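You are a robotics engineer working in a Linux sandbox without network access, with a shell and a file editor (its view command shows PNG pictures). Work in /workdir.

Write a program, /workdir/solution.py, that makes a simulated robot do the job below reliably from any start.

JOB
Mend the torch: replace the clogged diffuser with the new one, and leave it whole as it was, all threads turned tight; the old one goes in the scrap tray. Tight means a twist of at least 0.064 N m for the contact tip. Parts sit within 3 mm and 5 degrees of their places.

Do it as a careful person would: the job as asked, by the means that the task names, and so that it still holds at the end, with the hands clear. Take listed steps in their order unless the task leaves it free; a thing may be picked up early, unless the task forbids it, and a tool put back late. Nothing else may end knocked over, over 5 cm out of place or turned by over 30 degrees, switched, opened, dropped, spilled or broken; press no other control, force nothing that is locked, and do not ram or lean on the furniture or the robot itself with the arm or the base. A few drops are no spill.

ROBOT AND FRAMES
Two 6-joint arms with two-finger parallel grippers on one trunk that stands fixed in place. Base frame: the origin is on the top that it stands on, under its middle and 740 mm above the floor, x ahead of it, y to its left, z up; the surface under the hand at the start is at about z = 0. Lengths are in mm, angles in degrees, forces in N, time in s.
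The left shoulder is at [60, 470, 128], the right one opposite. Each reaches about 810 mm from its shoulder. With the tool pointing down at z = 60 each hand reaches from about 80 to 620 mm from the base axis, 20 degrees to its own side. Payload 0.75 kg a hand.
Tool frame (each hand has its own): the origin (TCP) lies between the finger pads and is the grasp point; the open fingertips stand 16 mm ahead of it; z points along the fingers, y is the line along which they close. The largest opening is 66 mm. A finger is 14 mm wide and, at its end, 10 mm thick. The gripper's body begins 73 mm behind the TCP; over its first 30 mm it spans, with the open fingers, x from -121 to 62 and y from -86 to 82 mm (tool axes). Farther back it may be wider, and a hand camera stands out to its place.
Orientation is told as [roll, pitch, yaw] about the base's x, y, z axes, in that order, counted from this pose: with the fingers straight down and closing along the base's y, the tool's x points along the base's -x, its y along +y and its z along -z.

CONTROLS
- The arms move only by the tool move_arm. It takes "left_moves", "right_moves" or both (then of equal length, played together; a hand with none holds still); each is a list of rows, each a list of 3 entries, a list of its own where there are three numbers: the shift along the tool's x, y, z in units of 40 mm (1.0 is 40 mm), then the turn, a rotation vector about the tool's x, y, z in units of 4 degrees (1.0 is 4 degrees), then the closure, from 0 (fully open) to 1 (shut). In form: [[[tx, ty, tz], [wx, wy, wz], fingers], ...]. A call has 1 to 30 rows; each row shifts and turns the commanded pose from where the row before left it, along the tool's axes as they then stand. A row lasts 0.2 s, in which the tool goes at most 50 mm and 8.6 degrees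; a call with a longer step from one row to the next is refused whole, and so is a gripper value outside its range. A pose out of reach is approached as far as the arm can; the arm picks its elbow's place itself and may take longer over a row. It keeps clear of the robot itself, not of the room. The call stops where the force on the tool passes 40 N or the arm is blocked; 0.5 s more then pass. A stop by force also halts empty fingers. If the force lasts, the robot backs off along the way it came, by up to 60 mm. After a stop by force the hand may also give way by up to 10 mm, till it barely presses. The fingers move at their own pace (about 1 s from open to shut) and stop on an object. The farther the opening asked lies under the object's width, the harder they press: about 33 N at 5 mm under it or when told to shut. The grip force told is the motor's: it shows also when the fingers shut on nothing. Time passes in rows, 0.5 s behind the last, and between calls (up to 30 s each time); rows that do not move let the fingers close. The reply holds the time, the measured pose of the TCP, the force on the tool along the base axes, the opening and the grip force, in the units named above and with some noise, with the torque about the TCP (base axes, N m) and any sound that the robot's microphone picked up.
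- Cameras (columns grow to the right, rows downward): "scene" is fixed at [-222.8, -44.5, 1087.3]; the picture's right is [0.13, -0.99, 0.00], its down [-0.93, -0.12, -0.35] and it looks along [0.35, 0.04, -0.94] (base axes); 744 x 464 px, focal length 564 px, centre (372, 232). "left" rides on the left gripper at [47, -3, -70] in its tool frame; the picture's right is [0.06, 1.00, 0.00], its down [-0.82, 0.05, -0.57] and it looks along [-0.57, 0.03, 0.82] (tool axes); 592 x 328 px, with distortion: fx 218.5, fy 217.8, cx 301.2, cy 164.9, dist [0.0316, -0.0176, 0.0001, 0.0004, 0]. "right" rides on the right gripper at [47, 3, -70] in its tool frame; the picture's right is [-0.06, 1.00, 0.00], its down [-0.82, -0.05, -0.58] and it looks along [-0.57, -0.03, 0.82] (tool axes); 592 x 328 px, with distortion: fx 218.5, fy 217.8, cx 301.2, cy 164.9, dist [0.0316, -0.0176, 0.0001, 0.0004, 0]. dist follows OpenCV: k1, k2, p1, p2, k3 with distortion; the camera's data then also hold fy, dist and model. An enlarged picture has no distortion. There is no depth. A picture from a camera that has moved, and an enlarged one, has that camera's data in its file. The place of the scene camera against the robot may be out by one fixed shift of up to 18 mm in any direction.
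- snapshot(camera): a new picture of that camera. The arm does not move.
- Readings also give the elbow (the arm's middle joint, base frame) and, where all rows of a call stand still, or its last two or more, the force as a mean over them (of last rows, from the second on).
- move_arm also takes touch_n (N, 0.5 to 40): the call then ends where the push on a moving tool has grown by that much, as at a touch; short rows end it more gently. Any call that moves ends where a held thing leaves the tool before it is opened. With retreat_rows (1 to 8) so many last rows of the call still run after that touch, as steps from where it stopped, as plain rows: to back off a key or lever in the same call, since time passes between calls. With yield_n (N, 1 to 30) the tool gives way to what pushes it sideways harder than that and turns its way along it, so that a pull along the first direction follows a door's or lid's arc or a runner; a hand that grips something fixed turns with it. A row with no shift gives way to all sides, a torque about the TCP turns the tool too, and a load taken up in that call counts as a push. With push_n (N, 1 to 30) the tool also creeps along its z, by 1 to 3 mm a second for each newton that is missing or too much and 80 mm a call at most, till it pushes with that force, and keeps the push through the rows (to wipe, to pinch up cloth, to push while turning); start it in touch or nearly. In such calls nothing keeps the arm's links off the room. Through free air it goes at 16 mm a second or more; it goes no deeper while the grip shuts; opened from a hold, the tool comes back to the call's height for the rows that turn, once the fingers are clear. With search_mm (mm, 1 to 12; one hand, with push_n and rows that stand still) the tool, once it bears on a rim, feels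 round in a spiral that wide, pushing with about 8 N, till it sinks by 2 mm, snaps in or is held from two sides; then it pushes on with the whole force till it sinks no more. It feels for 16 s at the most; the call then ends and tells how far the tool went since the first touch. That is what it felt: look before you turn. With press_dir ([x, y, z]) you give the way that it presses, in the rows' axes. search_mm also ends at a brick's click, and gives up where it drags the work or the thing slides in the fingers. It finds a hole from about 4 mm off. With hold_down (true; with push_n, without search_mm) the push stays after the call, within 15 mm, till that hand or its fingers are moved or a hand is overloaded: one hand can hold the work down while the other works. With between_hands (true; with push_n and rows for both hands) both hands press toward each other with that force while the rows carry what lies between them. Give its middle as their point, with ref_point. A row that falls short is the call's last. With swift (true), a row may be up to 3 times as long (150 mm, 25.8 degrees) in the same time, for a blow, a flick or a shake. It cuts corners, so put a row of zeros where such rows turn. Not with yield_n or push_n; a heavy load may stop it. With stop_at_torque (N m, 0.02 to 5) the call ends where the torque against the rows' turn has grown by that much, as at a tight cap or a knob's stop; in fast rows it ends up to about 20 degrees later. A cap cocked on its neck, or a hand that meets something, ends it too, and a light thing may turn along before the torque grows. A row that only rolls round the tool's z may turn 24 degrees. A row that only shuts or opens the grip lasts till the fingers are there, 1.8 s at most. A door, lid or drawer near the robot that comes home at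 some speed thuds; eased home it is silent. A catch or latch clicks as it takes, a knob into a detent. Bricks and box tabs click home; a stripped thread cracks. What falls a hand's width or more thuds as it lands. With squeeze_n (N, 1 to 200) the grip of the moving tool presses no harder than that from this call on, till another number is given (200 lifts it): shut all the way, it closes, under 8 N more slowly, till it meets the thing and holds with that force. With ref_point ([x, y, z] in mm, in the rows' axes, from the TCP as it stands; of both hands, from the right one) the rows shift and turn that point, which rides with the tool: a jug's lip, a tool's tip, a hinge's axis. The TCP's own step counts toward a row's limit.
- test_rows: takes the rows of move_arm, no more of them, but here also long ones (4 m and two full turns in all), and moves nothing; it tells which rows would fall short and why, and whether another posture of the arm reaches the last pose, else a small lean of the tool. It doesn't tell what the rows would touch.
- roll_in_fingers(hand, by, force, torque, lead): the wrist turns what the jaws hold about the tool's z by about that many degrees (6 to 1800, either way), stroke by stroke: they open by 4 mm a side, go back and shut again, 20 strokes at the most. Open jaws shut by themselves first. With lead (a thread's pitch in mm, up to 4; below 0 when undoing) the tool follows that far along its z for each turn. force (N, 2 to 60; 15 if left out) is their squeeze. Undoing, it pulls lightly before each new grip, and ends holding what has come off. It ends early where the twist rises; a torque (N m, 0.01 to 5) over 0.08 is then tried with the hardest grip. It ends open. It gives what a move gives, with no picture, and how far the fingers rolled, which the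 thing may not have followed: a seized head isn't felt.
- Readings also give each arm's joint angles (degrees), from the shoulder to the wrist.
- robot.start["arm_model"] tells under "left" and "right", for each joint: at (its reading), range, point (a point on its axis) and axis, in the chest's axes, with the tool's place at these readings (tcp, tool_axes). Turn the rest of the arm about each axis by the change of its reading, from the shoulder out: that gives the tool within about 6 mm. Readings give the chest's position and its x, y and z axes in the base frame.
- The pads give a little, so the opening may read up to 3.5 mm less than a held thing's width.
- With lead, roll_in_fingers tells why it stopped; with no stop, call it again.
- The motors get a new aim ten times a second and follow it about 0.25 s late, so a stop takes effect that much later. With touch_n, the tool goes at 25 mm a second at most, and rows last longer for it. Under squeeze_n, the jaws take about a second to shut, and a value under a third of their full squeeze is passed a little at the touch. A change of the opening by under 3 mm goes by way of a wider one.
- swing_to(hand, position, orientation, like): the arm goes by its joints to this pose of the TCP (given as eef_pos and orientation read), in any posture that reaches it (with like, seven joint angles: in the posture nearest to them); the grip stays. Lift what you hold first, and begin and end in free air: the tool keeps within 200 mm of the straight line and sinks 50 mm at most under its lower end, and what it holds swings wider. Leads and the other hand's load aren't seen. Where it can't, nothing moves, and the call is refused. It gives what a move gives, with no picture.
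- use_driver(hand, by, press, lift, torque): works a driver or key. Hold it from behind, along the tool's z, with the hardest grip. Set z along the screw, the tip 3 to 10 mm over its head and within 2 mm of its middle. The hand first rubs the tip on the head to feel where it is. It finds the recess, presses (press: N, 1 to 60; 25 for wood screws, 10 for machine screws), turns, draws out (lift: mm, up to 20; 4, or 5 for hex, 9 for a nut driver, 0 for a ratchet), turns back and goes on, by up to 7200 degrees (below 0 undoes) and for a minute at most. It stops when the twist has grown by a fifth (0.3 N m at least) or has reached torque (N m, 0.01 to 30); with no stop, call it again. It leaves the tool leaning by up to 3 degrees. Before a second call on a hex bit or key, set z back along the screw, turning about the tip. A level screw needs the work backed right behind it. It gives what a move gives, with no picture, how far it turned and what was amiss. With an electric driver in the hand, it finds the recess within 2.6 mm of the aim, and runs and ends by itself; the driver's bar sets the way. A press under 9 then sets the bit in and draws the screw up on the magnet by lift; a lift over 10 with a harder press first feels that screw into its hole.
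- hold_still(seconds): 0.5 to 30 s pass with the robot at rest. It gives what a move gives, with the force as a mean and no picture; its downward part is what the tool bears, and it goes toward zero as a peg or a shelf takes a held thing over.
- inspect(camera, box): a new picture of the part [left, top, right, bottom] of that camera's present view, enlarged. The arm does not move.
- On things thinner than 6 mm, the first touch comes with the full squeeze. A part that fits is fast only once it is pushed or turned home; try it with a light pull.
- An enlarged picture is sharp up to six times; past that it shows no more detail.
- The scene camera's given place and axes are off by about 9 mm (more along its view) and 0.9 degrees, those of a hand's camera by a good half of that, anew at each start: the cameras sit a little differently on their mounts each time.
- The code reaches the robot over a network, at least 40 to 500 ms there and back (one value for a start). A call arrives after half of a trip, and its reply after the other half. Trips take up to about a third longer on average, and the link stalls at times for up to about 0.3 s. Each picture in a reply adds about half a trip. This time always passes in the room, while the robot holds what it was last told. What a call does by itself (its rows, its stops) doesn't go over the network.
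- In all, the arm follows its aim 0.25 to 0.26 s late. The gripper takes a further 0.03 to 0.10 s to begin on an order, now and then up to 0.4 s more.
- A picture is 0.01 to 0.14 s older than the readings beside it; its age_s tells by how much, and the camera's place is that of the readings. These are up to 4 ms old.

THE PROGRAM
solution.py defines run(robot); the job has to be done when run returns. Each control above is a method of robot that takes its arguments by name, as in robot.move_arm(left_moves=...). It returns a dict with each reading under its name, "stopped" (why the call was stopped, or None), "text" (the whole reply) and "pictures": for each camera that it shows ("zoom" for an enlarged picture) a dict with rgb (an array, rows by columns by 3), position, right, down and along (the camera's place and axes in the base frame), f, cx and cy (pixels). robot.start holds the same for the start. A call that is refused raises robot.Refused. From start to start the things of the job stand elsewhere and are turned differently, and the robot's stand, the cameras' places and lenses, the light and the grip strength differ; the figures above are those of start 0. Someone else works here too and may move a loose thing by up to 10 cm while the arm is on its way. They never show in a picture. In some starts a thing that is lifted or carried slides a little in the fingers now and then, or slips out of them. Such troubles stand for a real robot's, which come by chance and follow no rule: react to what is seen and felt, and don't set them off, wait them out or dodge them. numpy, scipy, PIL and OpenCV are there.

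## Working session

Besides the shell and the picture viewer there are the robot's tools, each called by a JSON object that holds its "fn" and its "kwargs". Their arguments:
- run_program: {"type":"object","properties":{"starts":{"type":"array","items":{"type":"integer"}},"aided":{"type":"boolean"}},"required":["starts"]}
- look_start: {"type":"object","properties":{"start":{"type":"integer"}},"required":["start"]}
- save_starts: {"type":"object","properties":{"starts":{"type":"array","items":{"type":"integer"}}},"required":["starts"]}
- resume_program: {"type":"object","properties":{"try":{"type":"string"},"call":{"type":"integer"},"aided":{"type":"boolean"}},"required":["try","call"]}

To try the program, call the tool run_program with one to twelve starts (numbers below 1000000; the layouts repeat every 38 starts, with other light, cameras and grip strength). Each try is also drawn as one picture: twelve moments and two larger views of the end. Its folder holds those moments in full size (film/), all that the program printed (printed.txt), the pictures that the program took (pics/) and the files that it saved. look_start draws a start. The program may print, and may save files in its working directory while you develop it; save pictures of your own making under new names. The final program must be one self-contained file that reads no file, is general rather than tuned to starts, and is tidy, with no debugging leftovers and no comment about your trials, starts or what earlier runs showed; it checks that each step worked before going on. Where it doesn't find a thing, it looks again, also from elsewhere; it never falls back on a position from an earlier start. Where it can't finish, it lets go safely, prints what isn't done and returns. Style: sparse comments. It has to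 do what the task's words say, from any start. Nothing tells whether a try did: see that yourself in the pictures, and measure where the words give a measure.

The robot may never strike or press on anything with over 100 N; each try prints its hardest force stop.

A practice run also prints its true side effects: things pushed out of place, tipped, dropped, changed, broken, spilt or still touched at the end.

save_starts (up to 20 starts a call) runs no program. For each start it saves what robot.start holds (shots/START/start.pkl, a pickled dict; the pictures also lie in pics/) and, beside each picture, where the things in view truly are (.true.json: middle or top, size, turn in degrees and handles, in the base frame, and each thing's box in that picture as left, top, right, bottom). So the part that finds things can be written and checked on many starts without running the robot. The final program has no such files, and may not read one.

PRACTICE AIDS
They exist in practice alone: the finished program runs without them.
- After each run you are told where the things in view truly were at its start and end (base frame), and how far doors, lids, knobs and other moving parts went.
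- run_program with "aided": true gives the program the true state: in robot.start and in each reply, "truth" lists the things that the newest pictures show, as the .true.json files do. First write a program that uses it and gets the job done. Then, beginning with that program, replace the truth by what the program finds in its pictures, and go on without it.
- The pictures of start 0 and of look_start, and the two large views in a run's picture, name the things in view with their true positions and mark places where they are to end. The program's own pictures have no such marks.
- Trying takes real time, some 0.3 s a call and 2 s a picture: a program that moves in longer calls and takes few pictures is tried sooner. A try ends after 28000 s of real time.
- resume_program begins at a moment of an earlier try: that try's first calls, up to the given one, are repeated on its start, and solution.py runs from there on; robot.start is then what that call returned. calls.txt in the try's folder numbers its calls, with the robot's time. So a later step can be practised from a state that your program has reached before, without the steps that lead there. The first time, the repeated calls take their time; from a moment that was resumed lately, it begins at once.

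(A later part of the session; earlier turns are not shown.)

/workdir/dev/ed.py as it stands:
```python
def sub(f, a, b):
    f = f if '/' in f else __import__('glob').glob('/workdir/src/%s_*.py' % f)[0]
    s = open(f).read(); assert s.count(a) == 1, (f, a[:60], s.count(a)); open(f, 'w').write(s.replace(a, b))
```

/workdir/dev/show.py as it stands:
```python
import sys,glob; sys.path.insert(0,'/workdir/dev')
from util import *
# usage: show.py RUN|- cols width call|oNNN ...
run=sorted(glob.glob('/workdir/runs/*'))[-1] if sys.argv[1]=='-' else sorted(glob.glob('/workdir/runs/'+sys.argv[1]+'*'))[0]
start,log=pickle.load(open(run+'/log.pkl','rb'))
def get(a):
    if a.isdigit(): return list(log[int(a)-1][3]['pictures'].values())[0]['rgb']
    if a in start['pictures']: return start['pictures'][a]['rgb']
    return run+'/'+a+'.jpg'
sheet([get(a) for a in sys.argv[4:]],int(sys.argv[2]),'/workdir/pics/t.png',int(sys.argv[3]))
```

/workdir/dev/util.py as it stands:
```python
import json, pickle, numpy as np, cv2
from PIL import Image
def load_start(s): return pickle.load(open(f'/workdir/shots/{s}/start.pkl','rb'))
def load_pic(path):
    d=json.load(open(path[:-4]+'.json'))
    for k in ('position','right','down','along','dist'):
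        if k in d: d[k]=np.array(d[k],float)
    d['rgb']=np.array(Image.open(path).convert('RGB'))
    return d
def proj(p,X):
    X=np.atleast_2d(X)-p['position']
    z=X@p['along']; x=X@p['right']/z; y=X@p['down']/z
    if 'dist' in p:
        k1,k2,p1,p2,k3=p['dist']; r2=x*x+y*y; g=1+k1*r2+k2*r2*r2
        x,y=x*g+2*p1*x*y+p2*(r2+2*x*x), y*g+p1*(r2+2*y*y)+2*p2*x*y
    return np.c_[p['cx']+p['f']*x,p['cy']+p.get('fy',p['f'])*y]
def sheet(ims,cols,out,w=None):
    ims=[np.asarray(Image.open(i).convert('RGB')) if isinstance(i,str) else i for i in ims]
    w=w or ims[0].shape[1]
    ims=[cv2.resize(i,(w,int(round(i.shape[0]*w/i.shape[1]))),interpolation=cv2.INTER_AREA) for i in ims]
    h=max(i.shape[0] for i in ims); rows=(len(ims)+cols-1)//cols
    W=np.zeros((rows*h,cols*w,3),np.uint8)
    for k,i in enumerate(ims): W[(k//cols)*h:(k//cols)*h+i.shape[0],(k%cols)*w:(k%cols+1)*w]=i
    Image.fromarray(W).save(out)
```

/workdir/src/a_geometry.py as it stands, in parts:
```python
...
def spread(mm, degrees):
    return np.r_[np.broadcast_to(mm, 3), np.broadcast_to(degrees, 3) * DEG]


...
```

```bash
cd /workdir; cat src/i_job.py; cat dev/e0.py; cat dev/build.sh dev/tr.sh dev/v.sh
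```

```text
# ---------------------------------------------------------------- the job

TIGHT = 0.2  # N m as read at the wrist: the least twist asked for, with the joint's friction and a margin


class Job:
    def __init__(self, robot):
        self.hands = [Hand(robot, name) for name in SIDES]
        self.room = Room(self.hands)
        self.bench = Bench(self.hands, self.room)
        self.plan = Planner(self.room, self.bench)

    def other(self, hand):
        return self.hands[self.hands[0] is hand]

    def make_way(self, hand, *work):
        """Take the hand away from the torch and from these points, unless it is away already."""
        work = [self.bench.axis(0), *work]
        if min(norm((hand.pose()[:3, 3] - p)[:2]) for p in work) < 250:
            self.room.go(hand, self.plan.waiting_pose(hand, work))

    def rise(self, hand):
        """Back out along the fingers, as far as there is room."""
        poses = [backed(hand.pose(), back) for back in (0, 25, 50, 75)]
        rooms = self.room.clearances(hand, poses, ("post", NOZZLE, TIP, OLD, NEW))
        hand.nudge(poses[int(np.cumprod(rooms >= min(rooms[0] - 3, 10)).sum()) - 1][:3, 3] - poses[0][:3, 3], speed=12)

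    def release(self, hand, part):
        hand.open_to(part.opening)
        hand.nudge(-(part.length - part.grip + 45) * hand.pose()[:3, 2], speed=12)

    def grip(self, hand, part, place):
        if abs(hand.shut() - (part.width - 0.5)) > 3:
            self.release(hand, part)
            raise Lost(part)
        hand.take(part, place)

    def keep_grip(self, hand):
        """Plans that were made for a hold are given up once that hold has changed much."""
        if hand.check_grip() > 16:
            raise Failed(f"the {hand.held.name} has shifted in the fingers")

    # loose parts

    def search(self, hand, part, near):
        """Find a part that was moved or has fallen."""
        bench = self.bench
        bench.note(part, None)
        if not hand.held:
            hand.open_to(FULL_OPENING)
        self.rise(hand)
        if norm((near - bench.axis(0))[:2]) < 30 and part not in bench.fitted:
            bench.sight(hand)
            if bench.height_over_seat(hand, part) is not None:
                return bench.set_fitted(bench.fitted + [part])
        self.room.solids["unseen"] = [slab(frame(), (-400, -400, 0), (600, 400, 60))]
        try:
            for looker in (hand, self.other(hand)):
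                self.make_way(self.other(looker))
                for _ in chain(bench.outlooks_at(looker, near, 230), bench.outlooks(looker), bench.outlooks(looker, 200.0), bench.outlooks(looker, 50.0)):
                    if bench.find(looker, part, near):
                        return
        finally:
            del self.room.solids["unseen"]
        raise Failed(f"the {part.name} is nowhere to be seen")

    def pick(self, hand, part, place, grasp):
        self.make_way(self.other(hand), place[:3, 3])
        hand.open_to(part.opening)
        relative, planned = inv(place) @ grasp, middle(part, place)
        over = part.length - part.grip if upright(place) else 0
        self.room.go(hand, backed(grasp, 65 + over))
        for back, level in ((32 + over, 2.0), (0 if upright(place) else 6, 0.8), (None, 1.0)):
            place = hand.spot(part, [place], 6 if back is None else 14)
            if place is None:
                raise Lost(part)
            if norm(middle(part, place) - planned) > 12:
                self.bench.note(part, place)
                return self.rise(hand)
            if back is not None:
                hand.move(backed(place @ relative, back), 15)
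                hand.settle(backed(place @ relative, back), level, 2.5 * level)
        if upright(place):
            hand.settle(place @ relative, 1.0, 2.5)
        else:
            hand.lower(place @ relative, 1.5, 2.0)
        self.grip(hand, part, place)
        self.bench.note(part, None)
        hand.nudge(12 * Z - 35 * hand.pose()[:3, 2], speed=12)
        hand.check_grip()

    def fetch(self, hand, part, to_fit=True):
        """Get a loose part into this hand; one that lies awkwardly is first moved."""
        for _ in range(5):
            if hand.held is part:
                return hand.check_grip()
            place = self.bench.places.get(part)
            if place is None:
                raise Lost(part)
            way, room = self.plan.grasp(hand, part, place, to_fit)
            helpers = [(*self.plan.grasp(h, part, place, False), h) for h in self.hands if not h.held] if room < 4 else []
            other_way, other_room, helper = max(helpers, key=lambda e: e[1], default=(None, -np.inf, None))
            if max(room, other_room) < 0:
                raise Failed(f"there is no room to pick up the {part.name}")
            if room + 2 > other_room:
                self.pick(hand, part, *way)
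            else:
                self.pick(helper, part, *other_way)
                if helper.held:
                    self.put_aside(helper, hand)
        raise Failed(f"the {part.name} could not be picked up")

    def set_down(self, hand, p, yaw):
        part = hand.held
        self.make_way(self.other(hand), p)
        self.room.go(hand, hand.holding_at(p + 45 * Z, yaw))
        self.keep_grip(hand)
        hand.move(hand.holding_at(p + 12 * Z, yaw), 15)
        hand.settle(hand.holding_at(p + 9 * Z, yaw), 2, 4, 1)
        hand.lower(hand.holding_at(p, yaw), 2.0, 6.0, 0.0)
        place = hand.pose() @ hand.grip
        place = resting(part, np.r_[middle(part, place)[:2], p[2]], foot_bearing(place))
        self.bench.note(part, place)
        self.release(hand, part)
        place = hand.spot(part, [place], 10)
        if place is None:
            raise Lost(part)
        self.bench.note(part, place)

    def put_aside(self, hand, taker):
        self.set_down(hand, *self.plan.free_spot(hand, taker))

    def over_tray(self, hand):
        """Bring the held part over the tray, wherever that now is; gives the point and heading for it."""
        for _ in range(3):
            p = self.bench.places["tray"][:3, 3] + 4 * Z
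            yaw, _ = self.plan.put_down(hand, p)
            self.make_way(self.other(hand), p)
            self.room.go(hand, hand.holding_at(p + 60 * Z, yaw))
            if self.bench.tray_is_at(hand, p):
                return p, yaw
            self.bench.find_again(hand, "tray")
        raise Failed("the scrap tray is not where it is seen")

    # at the torch

    def reach_down(self, hand, part, height, yaw):
        """Bring the open fingers round a part whose foot is at that height on the torch."""
        grasp = pointing_down(self.bench.axis(height + part.grip), yaw)
        above = backed(grasp, part.length - part.grip + 36)
        self.make_way(self.other(hand))
        hand.open_to(part.opening)
        self.room.go(hand, above)
        self.bench.sight(hand)
        hand.settle(above, 1.2, 5)
        hand.move(grasp, 15)
        hand.settle(grasp, 1.2)
        self.bench.sight(hand)
        hand.settle(grasp, 0.8)

    def grip_on_torch(self, hand, part, height, rise):
        yaw, _ = self.plan.heading_at_torch(hand, lambda a: pointing_down(self.bench.axis(height + part.grip), a), rise, part.opening)
        self.reach_down(hand, part, height, yaw)
        self.grip(hand, part, shifted(self.bench.torch, height * Z))
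        return yaw

    def lift_off(self, hand, part):
        self.bench.set_fitted([p for p in self.bench.fitted if p is not part])
        hand.nudge((part.mouth + 24 - hand.foot()[2]) * Z, speed=9)
        hand.check_grip()

    def insert(self, hand, end, yaw, force):
        """Thread the held part onto the torch till its foot is at the height end."""
        def at(height, aside=0):
            return hand.holding_at(self.bench.axis(height) + aside, yaw)

        mouth = hand.held.mouth
        self.make_way(self.other(hand))
        self.room.go(hand, at(mouth + 30))
        for aside in [0, 0] + [1.1 * turn(a * DEG * Z) @ X for a in (0, 180, 90, 270)]:
            self.bench.sight(hand)
            self.keep_grip(hand)
            hand.move(at(mouth + 9), 10)
            hand.settle(at(mouth + 7), 1, 3, 0.6)
            self.bench.sight(hand)
            hand.settle(at(mouth + 5, aside), 0.4, 3, 0.8)
            if hand.lower(at(end, aside), force) < 2:
                return
            hand.move(at(mouth + 18), 8)
        raise Failed(f"the {hand.held.name} does not go on")

    def height_over_seat(self, hand, part):
        self.bench.sight(hand)
        height = self.bench.height_over_seat(hand, part)
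        if height is None:
            self.bench.set_fitted([p for p in self.bench.fitted if p is not part])
            raise Lost(part)
        return height

    def slip_on(self, hand, part, force):
        bench = self.bench
        if part not in bench.fitted:
            self.fetch(hand, part)
            yaw, _ = self.plan.heading_at_torch(hand, lambda a: hand.holding_at(bench.axis(part.seat), a), part.mouth - part.seat + 20, part.opening)
            self.insert(hand, part.seat, yaw, force)
            bench.set_fitted(bench.fitted + [part])
            self.release(hand, part)
        for _ in range(3):
            height = self.height_over_seat(hand, part)
            if height < 2:
                return
            yaw = self.grip_on_torch(hand, part, part.seat + height, 40)
            hand.lower(hand.holding_at(bench.axis(part.seat), yaw), force + 5)
            self.release(hand, part)
        raise Failed(f"the {part.name} does not go home")

    # the thread

    def comes_free(self, hand):
        before = hand.reading()[2, 3]
        hand.nudge(10 * Z, speed=5, rest=2)
        if hand.reading()[2, 3] - before > 3:
            return True
        hand.nudge(-10 * Z)
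        return False

    def on_tip(self, yaw, out=0.0):
        return pointing_down(self.bench.axis(TIP.seat + TIP.grip + out), yaw)

    def regrip_tip(self, hand, yaw, out):
        hand.settle(self.on_tip(yaw, float(np.clip(out, 0, THREAD))), 1.2, 2.0, 1.5)
        if not 9 < hand.shut() < 15:
            self.release(hand, TIP)
            raise Failed("the fingers missed the contact tip")

    def unscrew(self, hand):
        yaw, sweep = self.plan.strokes(hand, self.on_tip)
        self.reach_down(hand, TIP, TIP.seat, yaw)
        for out in np.arange(0, 2 * THREAD, PITCH * sweep / (2 * math.pi)):
            self.regrip_tip(hand, yaw, out)
            hand.roll(sweep, rest=1)
            before = hand.pose()[2, 3]
            if self.comes_free(hand):
                hand.take(TIP, shifted(self.bench.torch, (TIP.seat + THREAD + hand.pose()[2, 3] - before) * Z))
                return self.lift_off(hand, TIP)
            hand.open_to(TIP.opening)
            hand.roll(-sweep)
        self.release(hand, TIP)
        raise Failed("the contact tip does not come out")

    def start_thread(self, hand):
        yaw, sweep = self.plan.strokes(hand, lambda a: hand.holding_at(self.bench.axis(TIP.seat + THREAD), a))
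        for _ in range(3):
            self.insert(hand, TIP.seat + THREAD, yaw + sweep, 4.0)
            hand.roll(-sweep, rest=1)
            if not self.comes_free(hand):
                self.bench.set_fitted(self.bench.fitted + [TIP])
                return self.release(hand, TIP)
            hand.nudge(25 * Z)
        raise Failed("the contact tip's thread does not take")

    def screw_home(self, hand):
        yaw, sweep = self.plan.strokes(hand, self.on_tip)
        start = self.height_over_seat(hand, TIP)
        self.reach_down(hand, TIP, TIP.seat + start, yaw + sweep)
        for out in np.arange(start, start - 1.6 * THREAD, -PITCH * sweep / (2 * math.pi)):
            self.regrip_tip(hand, yaw + sweep, out)
            if not hand.roll(-sweep, 10 * DEG, stop_at_torque=0.1) and self.tighten(hand):
                self.release(hand, TIP)
                if self.height_over_seat(hand, TIP) > 2:
                    raise Failed("the contact tip binds before it is home")
                return
            hand.open_to(TIP.opening)
            hand.roll(wrap(yaw + sweep / 2 - heading(hand.pose())) + sweep / 2)
        self.release(hand, TIP)
        raise Failed("the contact tip does not get tight")

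    def tighten(self, hand):
        """Turn on by small steps until the thread stands fast against the wrist."""
        for _ in range(16):
            hand.roll(-1.5 * DEG, rest=3)
            if hand.torque() > TIGHT and hand.play([], 4) and hand.torque() > TIGHT:
                return True
        return False

    # the steps, each of which can be taken up again where it broke off

    def take_off_nozzle(self, hand):
        if NOZZLE in self.bench.fitted:
            self.grip_on_torch(hand, NOZZLE, NOZZLE.seat, 90)
            self.lift_off(hand, NOZZLE)
        if hand.held:
            self.put_aside(hand, hand)

    def take_out_tip(self, hand):
        if TIP in self.bench.fitted:
            self.unscrew(hand)
        self.make_way(hand, self.bench.places[NEW][:3, 3])

    def scrap_old(self, hand):
        bench = self.bench
        if OLD in bench.fitted:
            self.grip_on_torch(hand, OLD, OLD.seat, 45)
            self.lift_off(hand, OLD)
        elif hand.held is not OLD and bench.places.get(OLD) is not None and bench.in_tray(middle(OLD, bench.places[OLD])):
            return
        self.fetch(hand, OLD, False)
        self.set_down(hand, *self.over_tray(hand))

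    def screw_in_tip(self, hand):
        if TIP not in self.bench.fitted:
            hand.play([], 1)
            self.fetch(hand, TIP)
            self.start_thread(hand)
        self.screw_home(hand)

    def persist(self, hand, step):
        lost = None
        for attempts_left in range(5, -1, -1):
            try:
                if lost:
                    place, seeker = self.bench.places.get(lost.part), lost.hand or hand
                    self.search(seeker, lost.part, seeker.pose()[:3, 3] if place is None else place[:3, 3])
                    lost = None
                return step(hand)
            except Failed as trouble:
                if not attempts_left:
                    raise
                if isinstance(trouble, Lost):
                    lost = trouble
                else:
                    self.rise(hand)

    def let_go(self):
        for hand in self.hands:
            try:
                if hand.held:
                    self.put_aside(hand, hand)
            except Failed as trouble:
                print(trouble)
            if not hand.held:
                hand.open_to(FULL_OPENING)
                self.rise(hand)

    def mend(self):
        self.bench.survey()
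        tray = self.bench.places["tray"][:3, 3]
        near, far = sorted(self.hands, key=lambda hand: norm(shoulder(hand.side) - tray))
        steps = [("nozzle off", far, self.take_off_nozzle),
                 ("contact tip out", far, self.take_out_tip),
                 ("clogged diffuser into the tray", near, self.scrap_old),
                 ("new diffuser on", near, lambda hand: self.slip_on(hand, NEW, 5.0)),
                 ("contact tip in and tight", far, self.screw_in_tip),
                 ("nozzle on", far, lambda hand: self.slip_on(hand, NOZZLE, 18.0)),
                 ("hands clear", far, self.make_way)]
        for i, (_, hand, step) in enumerate(steps):
            try:
                self.persist(hand, step)
            except Failed as trouble:
                print(f"Stopped because {trouble}. Not done: {', '.join(name for name, _, _ in steps[i:])}.")
                return self.let_go()
        print("The torch is mended.")


def run(robot):
    Job(robot).mend()

#!/bin/bash
cd /workdir
if [ -n "$1" ]; then cat src/*.py dev/dbg.py dev/runexp.py "$1" > solution.py; else cat src/*.py > solution.py; fi
if [ -n "$2" ]; then echo "REPLAY = ('$(basename $(ls -d runs/$2* | head -1))', $3)" >> solution.py; fi
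cat src/*.py dev/dbg.py > dev/sol.py
python3 -m py_compile solution.py
#!/bin/bash
# troubles only
for d in /workdir/runs/$1*; do echo "== $(basename $d) $(grep -E '^#[0-9]+ > ' $d/out.txt | tail -1 | cut -c1-50) $(grep -E 'mended|Stopped' $d/out.txt)"; grep -E "raised|\['|Error|max elbow|tray_is_at = F|check_grip = (None|[4-9]\.|[1-9][0-9])" $d/out.txt | grep -v -E "heard: (pop|snap)'\]|torque grew" | sed -e 's/^ *//' -e 's/ new\[.*grip/ grip/' -e 's/ con\[.*grip/ grip/'| cut -c1-${W:-200} | head -${N:-12}; done
#!/bin/bash
# v.sh RUN FROM TO : trace lines between call numbers
f=$(ls -d /workdir/runs/$1* | head -1)/out.txt
awk -v a=$2 -v b=$3 '{ if (match($0, /#[0-9]+/)) { n = substr($0, RSTART+1, RLENGTH-1) + 0; on = (n >= a && n <= b) } if (on) print }' $f | grep -v -E "${X:-^$}" | sed -E "s/ (${H:-zzz})\[[^ ]*//g" | cut -c1-${W:-220}
```

```bash
cd /workdir; cat dev/dbg.py dev/runexp.py; echo ----; cat dev/e0.py; echo ----; cat dev/ed.py; cat dev/t10.py; ls runs | tail -30; df -h . | tail -1
```

```text
import pickle, functools
np.set_printoptions(precision=1, suppress=True, linewidth=250)
REPLAY = None
class Rec:
    def __init__(s, robot):
        s.robot = robot; s.start = robot.start; s.Refused = robot.Refused; s.log = []; s.tag = None; s.old = []; s.last = robot.start
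        if REPLAY:
            s.start, log = pickle.load(open('/workdir/runs/%s/log.pkl' % REPLAY[0], 'rb')); s.old = log[:REPLAY[1]]
        DBG['rec'] = s; s.truth = {}; s.said = None
    def __getattr__(s, name):
        def call(**kw):
            if len(s.log) < len(s.old):
                e = s.old[len(s.log)]; assert e[0] == name, (len(s.log), e[0], name); r = e[3]
                if len(s.log) + 1 == len(s.old): print('=== LIVE')
            else: r = getattr(s.robot, name)(**kw)
            s.log.append((name, kw, s.tag, r)); s.last = r
            for t in r.get('truth', []):
                if 'centre' in t: s.truth[t['name'][:3]] = t
            if name == 'move_arm' and extra(r) and extra(r) != s.said: s.said = extra(r); print('  ' * DBG['depth'] + '#%d' % len(s.log), extra(r))
            return r
        return call
    def save(s):
        pickle.dump((s.start, s.log), open('log.pkl', 'wb'))
DBG = dict(depth=0, fits=[], rec=None, save=True)
def truth(r, names=('new', 'con', 'ste', 'clo')):
    return ' '.join('%s%s/%d' % (t['name'][:3], [int(v) for v in t['centre']], t['tilt']) for t in r.get('truth', []) if 'centre' in t and t['name'][:3] in names).replace(', ', ',')
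def extra(r):
    return [l[:110] for l in r['text'].split('\n') if not any(l.startswith(k) for k in ('stops so far','left_','right_','chest','t:','left joints','right joints'))]
def state(h):
    T = h.pose()
    return '%s %s yaw %.0f tilt %s sup %.1f tz %.2f w %.1f%s' % (h.name[0], T[:3,3], math.degrees(heading(T)), np.degrees(T[:2,2]), h.support(), h.torque(), h.opening(), ' foot %s' % h.foot() if h.held else '')
def st(tag, h): print('#%d' % len(h.robot.log), tag, state(h))
def overlay(view, shape, fit, name):
    im = cv2.convertScaleAbs(view.img, alpha=1.2); im[view.covered > 0] = im[view.covered > 0] // 2 + np.uint8([0, 0, 30])
    if fit is not None:
        for u in shape.project(view, fit.T)[2]:
            if abs(u).max() < 2000: cv2.circle(im, (int(u[0]*16), int(u[1]*16)), 12, (255,255,0), -1, cv2.LINE_AA, 4)
    cv2.imwrite(name, im[..., ::-1])
_fit_init = Fit.__init__
def _fit(self, view, shape, *a, **k):
    _fit_init(self, view, shape, *a, **k); DBG['fits'].append((view, shape, self))
Fit.__init__ = _fit
def short(v):
    if isinstance(v, Hand): return v.name[0]
    if isinstance(v, Part): return v.name
    if isinstance(v, np.ndarray): return '%s@%.0f' % (v[:3,3], math.degrees(heading(v)) if v[2,2] < -0.3 else math.degrees(math.atan2(v[1,0], v[0,0]))) + ('/%.0f' % math.degrees(math.acos(min(1, abs(v[2,2])))) if abs(v[2,2]) < .999 else '') if v.shape == (4,4) else str(v)
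    if isinstance(v, (float, np.floating)): return '%.2f' % v
    if isinstance(v, (tuple, list)): return '(' + ','.join(short(x) for x in v[:6]) + ')'
    if isinstance(v, (bool, np.bool_, int, str, type(None))): return str(v)
    return '.'
def trace(cls, names, enter=False):
    for name in names.split():
        if not hasattr(cls, name): continue
        def make(f, name):
            @functools.wraps(f)
            def g(self, *a, **k):
                rec = DBG['rec']; pad = '  ' * DBG['depth']; n0 = len(rec.log) if rec else 0
                if enter: print(pad + '#%d > %s(%s) t=%.0f' % (n0, name, ','.join(short(x) for x in a), max([h.reply['t'] for h in getattr(self, 'hands', [self])])))
                DBG['depth'] += 1; DBG['fits'] = []
                try: r = f(self, *a, **k)
                except Exception as e: print(pad + '#%d %s raised %r' % (len(rec.log), name, e)); raise
                finally: DBG['depth'] -= 1
                if not enter:
                    h = self if isinstance(self, Hand) else next((x for x in a if isinstance(x, Hand)), None); m = ''
                    if DBG['fits']:
                        v, sh, fit = max(DBG['fits'], key=lambda e: e[2].match); m = 'm%.2f/%d ' % (fit.match, fit.count); DBG['fits'] = []
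                        if DBG['save']: overlay(v, sh, fit, 'o%03d.jpg' % len(rec.log))
                        m += truth(rec.last)
                    if name == 'check_grip' and h.held: m += ' grip %s %s' % (h.grip[:3,3], np.degrees(h.grip[:2,2]))
                    print(pad + '#%d %s%s = %s | %s %s' % (len(rec.log), name, '(%s)' % ','.join(short(x) for x in a) if name == 'note' else '', short(r), state(h) if h and name not in QUIET else '', m))
                return r
            return g
        setattr(cls, name, make(getattr(cls, name), name))
QUIET = ('note', 'route', 'heading_at_torch', 'grasp', 'free_spot', 'check_grip', 'calibrate', 'height_over_seat', 'strays', 'find')
trace(Hand, 'sight spot check_grip calibrate lower')
trace(Room, 'route'); trace(Bench, 'note height_over_seat strays tray_is_at'); trace(Bench, 'survey find', True)
trace(Job, 'take_off_nozzle take_out_tip scrap_old slip_on screw_in_tip search pick set_down insert screw_home let_go', True)
trace(Planner, 'heading_at_torch grasp free_spot'); trace(Job, 'grip tighten comes_free')
main = run
def exp(robot): main(robot)
def run(robot):
    import sys, traceback
    robot = Rec(robot); out = sys.stdout; sys.stdout = open('out.txt', 'w')
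    try: exp(robot)
    except Exception as e: traceback.print_exc(file=sys.stdout); out.write('EXC %r\n' % e)
    finally:
        print('max elbow', [max([0] + [abs(e[3][n + '_elbow'][1]) for e in robot.log if n + '_elbow' in e[3]]) for n in SIDES], 'final', {k: (t['centre'], t['tilt']) for k, t in robot.truth.items() if k in ('new', 'con', 'ste', 'clo')})
        robot.save(); sys.stdout.close(); sys.stdout = out
----

----
def sub(f, a, b):
    f = f if '/' in f else __import__('glob').glob('/workdir/src/%s_*.py' % f)[0]
    s = open(f).read(); assert s.count(a) == 1, (f, a[:60], s.count(a)); open(f, 'w').write(s.replace(a, b))
from ds import *
np.set_printoptions(precision=2)
class B(Bench):
    def __init__(s, e): s.torch = e['torch']
if sys.argv[1] == 'spot':
  for part in ('new', 'ste', 'clo'):
    M, E = [], []
    for e in items('spot', part):
        h = FakeHand(e); DBG['fits'] = []; r = h.spot(PART[part], e['places'], e['slack']); m = max([f.match for _, _, f in DBG['fits']], default=0)
        t = e['truth'][0] - e['ttorch'] * [1, 1, 0] + e['torch'][:3, 3]
        there = norm((middle(PART[part], e['places'][0]) - t)[:2]) < e['slack'] + 12
        err = None if r is None else middle(PART[part], r) - t
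        if there and r is not None:
            M.append(m)
            if e['result'] is not None: E.append((r - e['result'])[:2, 3])
        if there != (r is not None) or (there and m < 0.75) or (not there and m > 0.6): print(e['run'][4:], e['n'], len(e['places']), 'there', there, 'm%.2f' % m, err)
    print(part, len(M), np.percentile(M, [0, 10, 50]), np.abs(E).max(0))
else:
  for part in ('new', 'ste', 'con'):
    E, M = [], []
    for e in items('seat', part):
        h = FakeHand(e); DBG['fits'] = []; r = B(e).height_over_seat(h, PART[part]); M.append(max(f.match for _, _, f in DBG['fits']))
        E.append(np.nan if r is None else r - (e['truth'][0][2] - PART[part].seat - PART[part].length / 2))
    print(part, np.percentile(M, [0, 10, 50]), np.sort(E))
024_start28
024_start5
025_start1
025_start15
025_start5
026_start11
026_start12
026_start13
026_start14
026_start16
026_start17
026_start2
026_start3
026_start4
026_start6
026_start7
026_start9
027_start18
027_start19
027_start20
027_start21
027_start22
027_start23
027_start24
027_start25
027_start26
027_start27
027_start29
027_start9
028_start26
/dev/vda        252G  4.5G   77G   6% /
```

```bash
cd /workdir/dev; python3 - <<'E'
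from ed import sub
sub('g', "spread([0.3, 0.3, 3], [1.2, 1.2, 0.3])", "spread([0.2, 0.2, 4], 0.3)")
E
cd ..; dev/build.sh dev/e0.py; cd dev; time python3 t10.py seat; ls ../runs/028_start26; tail -5 ../runs/028_start26/out.txt
```

```text
new [0.34 0.88 0.93] [-1.25 -0.95 -0.92 -0.9  -0.75 -0.71 -0.7  -0.58 -0.51 -0.49 -0.48 -0.47 -0.46 -0.43 -0.43 -0.4  -0.35 -0.33 -0.27 -0.04   nan]
ste [0.63 0.67 0.76] [-2.05 -1.24 -0.97 -0.74 -0.59  0.    0.2   0.38  0.54  0.87  1.1   1.13  1.21  1.31  1.33  1.33  1.34  1.39  1.56  1.67]
con [0.91 0.93 0.97] [-3.1  -2.84 -2.79 -2.68 -2.67 -2.62 -2.58 -2.54 -2.53 -2.48 -2.36 -2.29 -2.1  -1.92 -1.31 -1.18 -1.16 -1.15 -1.09 -0.96 -0.86 -0.67 -0.65 -0.64 -0.47 -0.45 -0.32 -0.31 -0.31 -0.21 -0.09 -0.04 -0.02  0.02  0.02  0.06  0.09  0.17  0.28  0.29]
calls.txt
film
film.png
mast.pkl
out.txt
pics
printed.txt
solution.py
{'stopped': None, 'text': 'every row is in reach', 'every row is in reach': '', 'truth': [{'name': 'new diffuser', 'centre': [156.0, 32.0, 11.0], 'size': [18.0, 18.0, 22.0], 'yaw': 97.0, 'tilt': 0, 'foot_top_z': [0.0, 22.0]}, {'name': 'steel gas nozzle', 'centre': [55.0, 10.0, 163.0], 'size': [26.0, 26.0, 76.0], 'yaw': 90.0, 'tilt': 0, 'foot_top_z': [125.0, 201.0]}, {'name': 'scrap tray', 'top': [173.0, 174.0, 4.0], 'size': [120.0, 90.0], 'yaw': 137.0}, {'name': 'scrap tray', 'centre': [173.0, 174.0, 15.0], 'size': [130.0, 100.0, 30.0], 'yaw': 137.0, 'tilt': 0, 'foot_top_z': [0.0, 30.0]}]}
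right hand would fall short: row 2, 3 (row 2: joint 5 at its end (1 is at the shoulder); short by 163.0 mm and 13.0 degrees; another posture of the arm reaches the last pose)
right hand would fall short: row 2, 3 (row 2: the arm would meet the robot's body; short by 140.0 mm and 0.0 degrees; another posture of the arm reaches the last pose)
right hand would fall short: row 3 (row 3: joint 6 at its end (1 is at the shoulder); short by 2.0 mm and 20.0 degrees; another posture of the arm reaches the last pose)
real	0m14.396s
user	0m13.106s
sys	0m0.579s
```

{"fn": "run_program", "kwargs": {"starts": [26,20,22,25,8,30,31,32,33,34,35,36], "aided": true}}

```text
start 26: the program ran to its end; ended at 805 s after 640 calls; force stops 0; side effects: none; picture: runs/029_start26/film.png
truly, at the start (base frame, mm): new diffuser middle [156.0, 32.0, 11.0], turned 97.0 degrees; steel gas nozzle middle [55.0, 10.0, 163.0], turned 90.0 degrees; scrap tray top [173.0, 174.0, 4.0], turned 137.0 degrees; scrap tray middle [173.0, 174.0, 15.0], turned 137.0 degrees
truly, at the end (base frame, mm): new diffuser middle [55.0, 10.0, 156.0], turned 53.0 degrees; contact tip middle [55.0, 10.0, 179.0], turned 111.0 degrees; steel gas nozzle middle [55.0, 10.0, 163.0], turned -151.0 degrees; clogged diffuser middle [176.0, 173.0, 15.0], turned 8.0 degrees; scrap tray top [173.0, 174.0, 4.0], turned 137.0 degrees; scrap tray middle [173.0, 174.0, 15.0], turned 137.0 degrees; tip block middle [35.0, 140.0, 8.0], turned 90.0 degrees; leaflet middle [-221.0, 109.0, 133.0], turned 108.0 degrees

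start 20: the program ran to its end; ended at 744 s after 457 calls; force stops 0; side effects: none; picture: runs/029_start20/film.png
truly, at the start (base frame, mm): new diffuser middle [183.0, 1.0, 11.0], turned -46.0 degrees; steel gas nozzle middle [105.0, -40.0, 163.0], turned 90.0 degrees; scrap tray top [219.0, 150.0, 4.0], turned -162.0 degrees; tip block middle [85.0, 90.0, 8.0], turned 90.0 degrees
truly, at the end (base frame, mm): contact tip middle [105.0, -40.0, 179.0], turned -157.0 degrees; steel gas nozzle middle [104.0, -40.0, 163.0], turned 92.0 degrees; clogged diffuser middle [221.0, 147.0, 15.0], turned 112.0 degrees; scrap tray top [219.0, 150.0, 4.0], turned -162.0 degrees; scrap tray middle [219.0, 150.0, 15.0], turned -162.0 degrees; leaflet middle [-198.0, -110.0, 133.0], turned 93.0 degrees; tip block middle [85.0, 90.0, 8.0], turned 90.0 degrees

start 22: the program ran to its end; ended at 864 s after 563 calls; force stops 0; side effects: none; picture: runs/029_start22/film.png
truly, at the start (base frame, mm): new diffuser middle [158.0, 31.0, 11.0], turned -102.0 degrees; steel gas nozzle middle [55.0, -40.0, 163.0], turned 90.0 degrees; scrap tray top [35.0, 220.0, 4.0], turned 90.0 degrees; scrap tray middle [35.0, 220.0, 15.0], turned 90.0 degrees; tip block middle [35.0, 90.0, 8.0], turned 90.0 degrees
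truly, at the end (base frame, mm): new diffuser middle [55.0, -39.0, 156.0], turned -75.0 degrees; contact tip middle [55.0, -40.0, 179.0], turned -109.0 degrees; steel gas nozzle middle [55.0, -40.0, 163.0], turned 78.0 degrees; clogged diffuser middle [32.0, 219.0, 15.0], turned -8.0 degrees; scrap tray top [35.0, 220.0, 4.0], turned 90.0 degrees; scrap tray middle [35.0, 220.0, 15.0], turned 90.0 degrees; tip block middle [35.0, 90.0, 8.0], turned 90.0 degrees

start 25: the program ran to its end; ended at 606 s after 455 calls; force stops 0; side effects: none; picture: runs/029_start25/film.png
truly, at the start (base frame, mm): new diffuser middle [7.0, -141.0, 11.0], turned 46.0 degrees; steel gas nozzle middle [145.0, -10.0, 163.0], turned -90.0 degrees; scrap tray top [165.0, -270.0, 4.0], turned -90.0 degrees; scrap tray middle [165.0, -270.0, 15.0], turned -90.0 degrees; tip block middle [165.0, -140.0, 8.0], turned -90.0 degrees
truly, at the end (base frame, mm): new diffuser middle [145.0, -10.0, 156.0], turned 76.0 degrees; contact tip middle [145.0, -10.0, 179.0], turned -82.0 degrees; steel gas nozzle middle [145.0, -11.0, 164.0], turned -150.0 degrees; scrap tray middle [165.0, -270.0, 15.0], turned -90.0 degrees; tip block middle [165.0, -140.0, 8.0], turned -90.0 degrees

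start 8: the program ran to its end; ended at 601 s after 412 calls; force stops 0; side effects: none; picture: runs/029_start8/film.png
truly, at the start (base frame, mm): new diffuser middle [14.0, -104.0, 11.0], turned 113.0 degrees; steel gas nozzle middle [145.0, -10.0, 163.0], turned -90.0 degrees; scrap tray top [165.0, -270.0, 4.0], turned -90.0 degrees; scrap tray middle [165.0, -270.0, 15.0], turned -90.0 degrees
truly, at the end (base frame, mm): new diffuser middle [145.0, -10.0, 156.0], turned 114.0 degrees; contact tip middle [145.0, -10.0, 179.0], turned -82.0 degrees; steel gas nozzle middle [145.0, -11.0, 163.0], turned -151.0 degrees; clogged diffuser middle [168.0, -270.0, 15.0], turned -135.0 degrees; scrap tray top [165.0, -270.0, 4.0], turned -90.0 degrees; leaflet middle [443.0, 119.0, 133.0], turned -71.0 degrees; scrap tray middle [165.0, -270.0, 15.0], turned -90.0 degrees; tip block middle [165.0, -140.0, 8.0], turned -90.0 degrees

start 30: the program ran to its end; ended at 742 s after 613 calls; force stops 0; side effects: none; picture: runs/029_start30/film.png
truly, at the start (base frame, mm): new diffuser middle [174.0, -16.0, 11.0], turned 117.0 degrees; steel gas nozzle middle [55.0, 10.0, 163.0], turned 90.0 degrees; scrap tray top [35.0, 270.0, 4.0], turned 90.0 degrees; scrap tray middle [35.0, 270.0, 15.0], turned 90.0 degrees
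truly, at the end (base frame, mm): contact tip middle [55.0, 10.0, 179.0], turned 107.0 degrees; steel gas nozzle middle [55.0, 11.0, 163.0], turned 151.0 degrees; clogged diffuser middle [37.0, 271.0, 15.0], turned 123.0 degrees; scrap tray top [35.0, 270.0, 4.0], turned 90.0 degrees; scrap tray middle [35.0, 270.0, 15.0], turned 90.0 degrees; leaflet middle [-235.0, 51.0, 133.0], turned 71.0 degrees; tip block middle [35.0, 140.0, 8.0], turned 90.0 degrees

start 31: the program ran to its end; ended at 737 s after 437 calls; force stops 0; side effects: none; picture: runs/029_start31/film.png
truly, at the start (base frame, mm): new diffuser middle [225.0, 66.0, 11.0], turned -94.0 degrees; steel gas nozzle middle [145.0, -10.0, 163.0], turned -90.0 degrees; scrap tray top [165.0, -270.0, 4.0], turned -90.0 degrees; leaflet middle [396.0, -137.0, 133.0], turned -105.0 degrees; tip block middle [165.0, -140.0, 8.0], turned -90.0 degrees; scrap tray middle [165.0, -270.0, 15.0], turned -90.0 degrees
truly, at the end (base frame, mm): new diffuser middle [145.0, -10.0, 156.0], turned -176.0 degrees; contact tip middle [145.0, -10.0, 179.0], turned -82.0 degrees; steel gas nozzle middle [145.0, -10.0, 163.0], turned -90.0 degrees; scrap tray middle [165.0, -270.0, 15.0], turned -90.0 degrees; tip block middle [165.0, -140.0, 8.0], turned -90.0 degrees

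start 32: the program ran to its end; ended at 738 s after 587 calls; force stops 0; side effects: none; picture: runs/029_start32/film.png
truly, at the start (base frame, mm): new diffuser middle [164.0, -27.0, 11.0], turned 49.0 degrees; steel gas nozzle middle [55.0, 10.0, 163.0], turned 90.0 degrees; scrap tray top [35.0, 270.0, 4.0], turned 90.0 degrees; scrap tray middle [35.0, 270.0, 15.0], turned 90.0 degrees
truly, at the end (base frame, mm): contact tip middle [55.0, 10.0, 179.0], turned 111.0 degrees; steel gas nozzle middle [55.0, 11.0, 163.0], turned 90.0 degrees; clogged diffuser middle [39.0, 272.0, 15.0], turned 23.0 degrees; scrap tray top [35.0, 270.0, 4.0], turned 90.0 degrees; scrap tray middle [35.0, 270.0, 15.0], turned 90.0 degrees; tip block middle [35.0, 140.0, 8.0], turned 90.0 degrees; leaflet middle [-222.0, 62.0, 133.0], turned 71.0 degrees

start 33: the program ran to its end; ended at 653 s after 428 calls; force stops 0; side effects: none; picture: runs/029_start33/film.png
truly, at the start (base frame, mm): new diffuser middle [109.0, -106.0, 11.0], turned 175.0 degrees; steel gas nozzle middle [145.0, -10.0, 163.0], turned -90.0 degrees; scrap tray top [165.0, -270.0, 4.0], turned -90.0 degrees; scrap tray middle [165.0, -270.0, 15.0], turned -90.0 degrees; tip block middle [165.0, -140.0, 8.0], turned -90.0 degrees
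truly, at the end (base frame, mm): new diffuser middle [145.0, -10.0, 156.0], turned -128.0 degrees; contact tip middle [145.0, -10.0, 179.0], turned -82.0 degrees; steel gas nozzle middle [145.0, -11.0, 163.0], turned -91.0 degrees; clogged diffuser middle [161.0, -270.0, 15.0], turned -151.0 degrees; scrap tray top [165.0, -270.0, 4.0], turned -90.0 degrees; scrap tray middle [165.0, -270.0, 15.0], turned -90.0 degrees; tip block middle [165.0, -140.0, 8.0], turned -90.0 degrees; leaflet middle [362.0, 78.0, 133.0], turned -89.0 degrees

start 34: the program ran to its end; ended at 603 s after 437 calls; force stops 0; side effects: none; picture: runs/029_start34/film.png
truly, at the start (base frame, mm): new diffuser middle [65.0, -258.0, 11.0], turned 153.0 degrees; steel gas nozzle middle [145.0, -10.0, 163.0], turned -90.0 degrees; scrap tray top [165.0, -270.0, 4.0], turned -90.0 degrees; scrap tray middle [165.0, -270.0, 15.0], turned -90.0 degrees; tip block middle [165.0, -140.0, 8.0], turned -90.0 degrees
truly, at the end (base frame, mm): new diffuser middle [145.0, -10.0, 156.0], turned 74.0 degrees; contact tip middle [145.0, -10.0, 179.0], turned -81.0 degrees; steel gas nozzle middle [145.0, -11.0, 163.0], turned -151.0 degrees; scrap tray middle [165.0, -270.0, 15.0], turned -90.0 degrees; tip block middle [165.0, -140.0, 8.0], turned -90.0 degrees

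start 35: the program ran to its end; ended at 736 s after 446 calls; force stops 0; side effects: none; picture: runs/029_start35/film.png
truly, at the start (base frame, mm): new diffuser middle [72.0, -228.0, 11.0], turned -29.0 degrees; steel gas nozzle middle [145.0, -10.0, 163.0], turned -90.0 degrees; scrap tray top [165.0, -270.0, 4.0], turned -90.0 degrees; scrap tray middle [165.0, -270.0, 15.0], turned -90.0 degrees; tip block middle [165.0, -140.0, 8.0], turned -90.0 degrees; leaflet middle [361.0, -19.0, 133.0], turned -85.0 degrees
truly, at the end (base frame, mm): new diffuser middle [145.0, -10.0, 156.0], turned -125.0 degrees; contact tip middle [145.0, -10.0, 179.0], turned -97.0 degrees; steel gas nozzle middle [145.0, -11.0, 163.0], turned -90.0 degrees; clogged diffuser middle [164.0, -273.0, 15.0], turned -153.0 degrees; scrap tray top [165.0, -270.0, 4.0], turned -90.0 degrees; scrap tray middle [165.0, -270.0, 15.0], turned -90.0 degrees; tip block middle [165.0, -140.0, 8.0], turned -90.0 degrees

start 36: the program ran to its end; ended at 923 s after 542 calls; force stops 0; side effects: none; picture: runs/029_start36/film.png
truly, at the start (base frame, mm): new diffuser middle [141.0, 12.0, 11.0], turned 99.0 degrees; steel gas nozzle middle [55.0, 10.0, 163.0], turned 90.0 degrees; scrap tray top [35.0, 270.0, 4.0], turned 90.0 degrees
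truly, at the end (base frame, mm): contact tip middle [55.0, 10.0, 179.0], turned 110.0 degrees; steel gas nozzle middle [55.0, 11.0, 163.0], turned 110.0 degrees; clogged diffuser middle [40.0, 273.0, 15.0], turned 32.0 degrees; scrap tray top [35.0, 270.0, 4.0], turned 90.0 degrees; scrap tray middle [35.0, 270.0, 15.0], turned 90.0 degrees; tip block middle [35.0, 140.0, 8.0], turned 90.0 degrees; leaflet middle [-212.0, 32.0, 133.0], turned 79.0 degrees
```

```bash
cd /workdir; dev/tr.sh 029
```

```text
== 029_start20 #375 > slip_on(r,nozzle,18.00) t=630 The torch is mended.
max elbow [489.9, 486.9] final {'new': ([105.0, -40.0, 156.0], 0), 'ste': ([104.0, -40.0, 163.0], 1), 'con': ([105.0, -40.0, 179.0], 0), 'clo': ([221.0, 147.0, 15.0], 0)}
== 029_start22 #494 > slip_on(r,nozzle,18.00) t=766 The torch is mended.
#508 check_grip = 41.29 |  m0.89/109 grip [-1.8  0.6 80.2] [ 1.9 -0.4]
max elbow [488.9, 487.9] final {'new': ([55.0, -39.0, 156.0], 0), 'ste': ([55.0, -40.0, 163.0], 0), 'con': ([55.0, -40.0, 179.0], 0), 'clo': ([32.0, 219.0, 15.0], 0)}
== 029_start25 #389 > slip_on(l,nozzle,18.00) t=531 The torch is mended.
max elbow [490.4, 495.1] final {'new': ([145.0, -10.0, 156.0], 0), 'ste': ([145.0, -11.0, 164.0], 2), 'con': ([145.0, -10.0, 179.0], 0), 'clo': ([168.0, -270.0, 15.0], 0)}
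== 029_start26 #560 > slip_on(r,nozzle,18.00) t=714 The torch is mended.
#573 check_grip = 24.68 |  m0.92/111 grip [-0.4 -0.8 65.5] [1.  0.6]
#578 ['right hand out of reach, approached as far as the arm can: row 8 (row 8: joint 5 at its end (1 is at the shoul']
max elbow [490.6, 486.5] final {'new': ([55.0, 10.0, 156.0], 0), 'ste': ([55.0, 10.0, 163.0], 1), 'con': ([55.0, 10.0, 179.0], 0), 'clo': ([176.0, 173.0, 15.0], 0)}
== 029_start30 #493 > slip_on(r,nozzle,18.00) t=616 The torch is mended.
max elbow [545.0, 487.6] final {'new': ([55.0, 10.0, 156.0], 0), 'ste': ([55.0, 11.0, 163.0], 2), 'con': ([55.0, 10.0, 179.0], 0), 'clo': ([37.0, 271.0, 15.0], 0)}
== 029_start31 #374 > slip_on(l,nozzle,18.00) t=637 The torch is mended.
max elbow [489.7, 500.8] final {'new': ([145.0, -10.0, 156.0], 0), 'ste': ([145.0, -10.0, 163.0], 1), 'con': ([145.0, -10.0, 179.0], 0), 'clo': ([167.0, -268.0, 15.0], 0)}
== 029_start32 #527 > slip_on(r,nozzle,18.00) t=662 The torch is mended.
#44 check_grip = 31.47 |  m0.95/109 grip [ 0.7 -0.6 75. ] [-0.8  0.4]
#47 check_grip = 79.78 |  m0.91/81 grip [-26.3   0.   67.6] [23.2  0.1]
#47 set_down raised Failed('the nozzle has shifted in the fingers')
#47 take_off_nozzle raised Failed('the nozzle has shifted in the fingers')
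max elbow [534.8, 493.0] final {'new': ([55.0, 10.0, 156.0], 0), 'ste': ([55.0, 11.0, 163.0], 2), 'con': ([55.0, 10.0, 179.0], 0), 'clo': ([39.0, 272.0, 15.0], 0)}
== 029_start33 #361 > slip_on(l,nozzle,18.00) t=562 The torch is mended.
max elbow [489.5, 504.3] final {'new': ([145.0, -10.0, 156.0], 0), 'ste': ([145.0, -11.0, 163.0], 1), 'con': ([145.0, -10.0, 179.0], 0), 'clo': ([161.0, -270.0, 15.0], 0)}
== 029_start34 #364 > slip_on(l,nozzle,18.00) t=518 The torch is mended.
#258 check_grip = 4.00 |  m1.00/77 grip [-0.7 -0.2 29.8] [-0.7  0. ]
max elbow [488.4, 501.3] final {'new': ([145.0, -10.0, 156.0], 0), 'ste': ([145.0, -11.0, 163.0], 2), 'con': ([145.0, -10.0, 179.0], 0), 'clo': ([164.0, -268.0, 15.0], 0)}
== 029_start35 #376 > slip_on(l,nozzle,18.00) t=638 The torch is mended.
max elbow [501.3, 501.7] final {'new': ([145.0, -10.0, 156.0], 0), 'ste': ([145.0, -11.0, 163.0], 2), 'con': ([145.0, -10.0, 179.0], 0), 'clo': ([164.0, -273.0, 15.0], 0)}
== 029_start36 #478 > slip_on(r,nozzle,18.00) t=817 The torch is mended.
#340 check_grip = 5.92 |  m0.99/81 grip [-1.1  0.1 32.2] [-0.1 -0.3]
max elbow [529.9, 486.5] final {'new': ([55.0, 10.0, 156.0], 0), 'ste': ([55.0, 11.0, 163.0], 2), 'con': ([55.0, 10.0, 179.0], 0), 'clo': ([40.0, 273.0, 15.0], 0)}
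== 029_start8 #340 > slip_on(l,nozzle,18.00) t=510 The torch is mended.
#245 check_grip = 4.71 |  m0.99/83 grip [-0.1 -0.  31.2] [-0.2 -0.2]
max elbow [489.1, 505.3] final {'new': ([145.0, -10.0, 156.0], 0), 'ste': ([145.0, -11.0, 163.0], 1), 'con': ([145.0, -10.0, 179.0], 0), 'clo': ([168.0, -270.0, 15.0], 0)}
```

```bash
cd /workdir; H='new|con|clo' dev/v.sh 029_start32 30 110; echo; H='new|con|clo' dev/v.sh 029_start22 494 570
```

```text
  #30 route = ([ 48.9  10.5 277. ]@51,[ 48.9  10.5 237. ]@51) |  
  #33 sight = True | r [ 50.1  11.5 228.8] yaw 51 tilt [-0.1 -1. ] sup 2.3 tz -0.01 w 46.0 m0.81/274 ste[55,10,163]/0
  #41 sight = True | r [ 48.5  10.8 170.9] yaw 52 tilt [0. 0.] sup -0.1 tz 0.01 w 46.0 m0.83/263 ste[55,10,163]/0
  #42 grip = None | r [ 49.2  11.1 170.7] yaw 52 tilt [-0.1 -0.1] sup 1.3 tz 0.00 w 25.3 foot [ 48.8  10.6 125. ] 
  #43 ['heard: pop']
  #44 check_grip = 31.47 |  m0.95/109 ste[55,13,229]/2 grip [ 0.7 -0.6 75. ] [-0.8  0.4]
  #44 free_spot = ([-100. -160.    0.],2.05) |  
  #44 > set_down(r,[-100. -160.    0.],2.05) t=90
    #44 route = ([ -51.3 -185.8  252.5]@87/11,[ -99.8 -160.3  120.1]@117) |  
    #47 check_grip = 79.78 |  m0.91/81 ste[-100,-146,92]/33 grip [-26.3   0.   67.6] [23.2  0.1]
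  #47 set_down raised Failed('the nozzle has shifted in the fingers')
#47 take_off_nozzle raised Failed('the nozzle has shifted in the fingers')
#48 > take_off_nozzle(r) t=107
  #48 free_spot = ([-100. -160.    0.],1.79) |  
  #48 > set_down(r,[-100. -160.    0.],1.79) t=107
    #48 route = ([-100.6 -156.7  117.5]@102/24) |  
    #50 check_grip = 2.57 |  m0.77/75 ste[-93,-157,88]/9 grip [-27.1  -0.   69.7] [23.2  0.3]
    #57 lower = 2.58 | r [-100.8 -155.    77.3] yaw 102 tilt [  4.5 -22.6] sup 4.1 tz 0.00 w 22.8 foot [-100.5 -158.3    2.6] 
    #57 note(nozzle,[-100.4 -158.4    0. ]@0) = None |  
    #60 spot = [-102.9 -147.7    0. ]@0 | r [-107.8 -126.8  145.6] yaw 103 tilt [  4.7 -22.9] sup -1.3 tz -0.07 w 45.7 m0.93/80 ste[-97,-148,38]/0
    #60 note(nozzle,[-102.9 -147.7    0. ]@0) = None |  
#60 > take_out_tip(r) t=124
  #60 heading_at_torch = (0.55,0.42) |  
  #60 heading_at_torch = (-0.15,20.55) |  
  #61 route = ([-107.9 -126.4  160. ]@116/10,[ -78.1 -174.9  142.4]@82/4,[  -6.1 -110.6  208.6]@-9,[ 51.1 -28.5 252.2]@-9,[ 48.9  10.5 235. ]@-9) |  
  #67 sight = True | r [ 50.4  12.  234.4] yaw -9 tilt [0.2 0.2] sup -1.7 tz -0.01 w 23.7 m0.83/389 ste[-97,-148,38]/0
  #75 sight = True | r [ 47.7  10.9 188.6] yaw -8 tilt [0.  0.7] sup -0.0 tz 0.01 w 23.7 m0.84/367 ste[-97,-148,38]/0
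  #85 comes_free = False | r [ 49.2  11.3 187.3] yaw 51 tilt [ 0.1 -0.1] sup 8.0 tz -0.01 w 13.3 
  #101 comes_free = False | r [ 48.    9.8 187.9] yaw 51 tilt [-0.2 -0.3] sup 0.6 tz -0.02 w 12.8 
  #108 comes_free = False | r [ 49.   11.7 188.7] yaw 51 tilt [ 0.1 -0.1] sup 1.3 tz -0.05 w 12.4 

    #494 height_over_seat = -0.97 |  m0.93/46 ste[176,-178,38]/0
#494 > slip_on(r,nozzle,18.00) t=766
  #494 grasp = (([ 180.6 -179.3    0. ]@0,[ 180.6 -179.3   45. ]@67),49.42) |  
  #494 > pick(r,nozzle,[ 180.6 -179.3    0. ]@0,[ 180.6 -179.3   45. ]@67) t=766
    #495 route = ([ 59.7 -41.6 287.5]@5,[ 180.6 -179.3  141. ]@67) |  
    #498 spot = [ 182.4 -177.     0. ]@0 | r [ 179.  -174.9  138.8] yaw 68 tilt [-0.4 -0.2] sup -0.4 tz 0.01 w 45.7 m0.77/131 ste[176,-178,38]/0
    #501 spot = [ 182.3 -177.4    0. ]@0 | r [ 184.3 -177.   109.2] yaw 68 tilt [-0.   0.3] sup 2.6 tz 0.04 w 45.7 m0.85/130 ste[176,-178,38]/0
    #505 spot = [ 181.3 -177.1    0. ]@0 | r [ 181.7 -177.7   43.7] yaw 68 tilt [-0.1 -0.1] sup 1.6 tz 0.03 w 45.7 m0.90/128 ste[176,-178,38]/0
    #506 grip = None | r [ 181.9 -178.5   42.7] yaw 68 tilt [-0.1 -0.2] sup 4.3 tz 0.02 w 25.4 foot [ 182.3 -177.5    0. ] 
    #506 note(nozzle,None) = None |  
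    #508 check_grip = 41.29 |  m0.89/109 ste[176,-182,39]/0 grip [-1.8  0.6 80.2] [ 1.9 -0.4]
  #509 check_grip = 0.15 |  m0.91/111 ste[176,-182,39]/0 grip [-1.8  0.6 80.1] [ 1.9 -0.5]
  #509 heading_at_torch = (1.57,8.20) |  
  #509 > insert(r,125.00,1.57,18.00) t=788
    #509 route = ([ 181.5 -181.9  290.6]@67,[ 59.8 -39.5 309.1]@90) |  
    #512 sight = True | r [ 59.  -40.5 309.4] yaw 90 tilt [ 1.  -2.7] sup -3.4 tz -0.02 w 22.9 foot [ 59.9 -42.6 229.3] m0.85/234 ste[55,-40,268]/1
    #513 check_grip = 1.62 |  m0.92/110 ste[55,-40,268]/1 grip [-2.5  0.5 81. ] [ 2.1 -0.4]
    #517 sight = True | r [ 60.4 -39.5 285.6] yaw 90 tilt [ 0.3 -2.3] sup -1.0 tz 0.00 w 22.6 foot [ 60.4 -40.2 204.6] m0.87/207 ste[56,-39,244]/0
      #550 ['heard: snap']
    #558 lower = -1.07 | r [ 59.1 -40.3 204.7] yaw 90 tilt [ 0.3 -3.2] sup 4.6 tz 0.04 w 22.6 foot [ 59.1 -42.3 123.7] 
  #561 sight = True | r [ 66.  -36.5 280. ] yaw 89 tilt [ 0.7 -2.7] sup -2.3 tz 0.00 w 45.7 m0.79/266 ste[55,-40,163]/0
  #562 height_over_seat = 0.99 |  m0.79/130 ste[55,-40,163]/0
#562 route = ([ 265.1 -264.9  315. ]@45) |  
The torch is mended.
max elbow [488.9, 487.9] final {'new': ([55.0, -39.0, 156.0], 0), 'ste': ([55.0, -40.0, 163.0], 0), 'con': ([55.0, -40.0, 179.0], 0), 'clo': ([32.0, 219.0, 15.0], 0)}
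```

```bash
cd /workdir; python3 dev/show.py 029_start32 2 600 o044 o047 o050 o060
```

```text
(no output)
```

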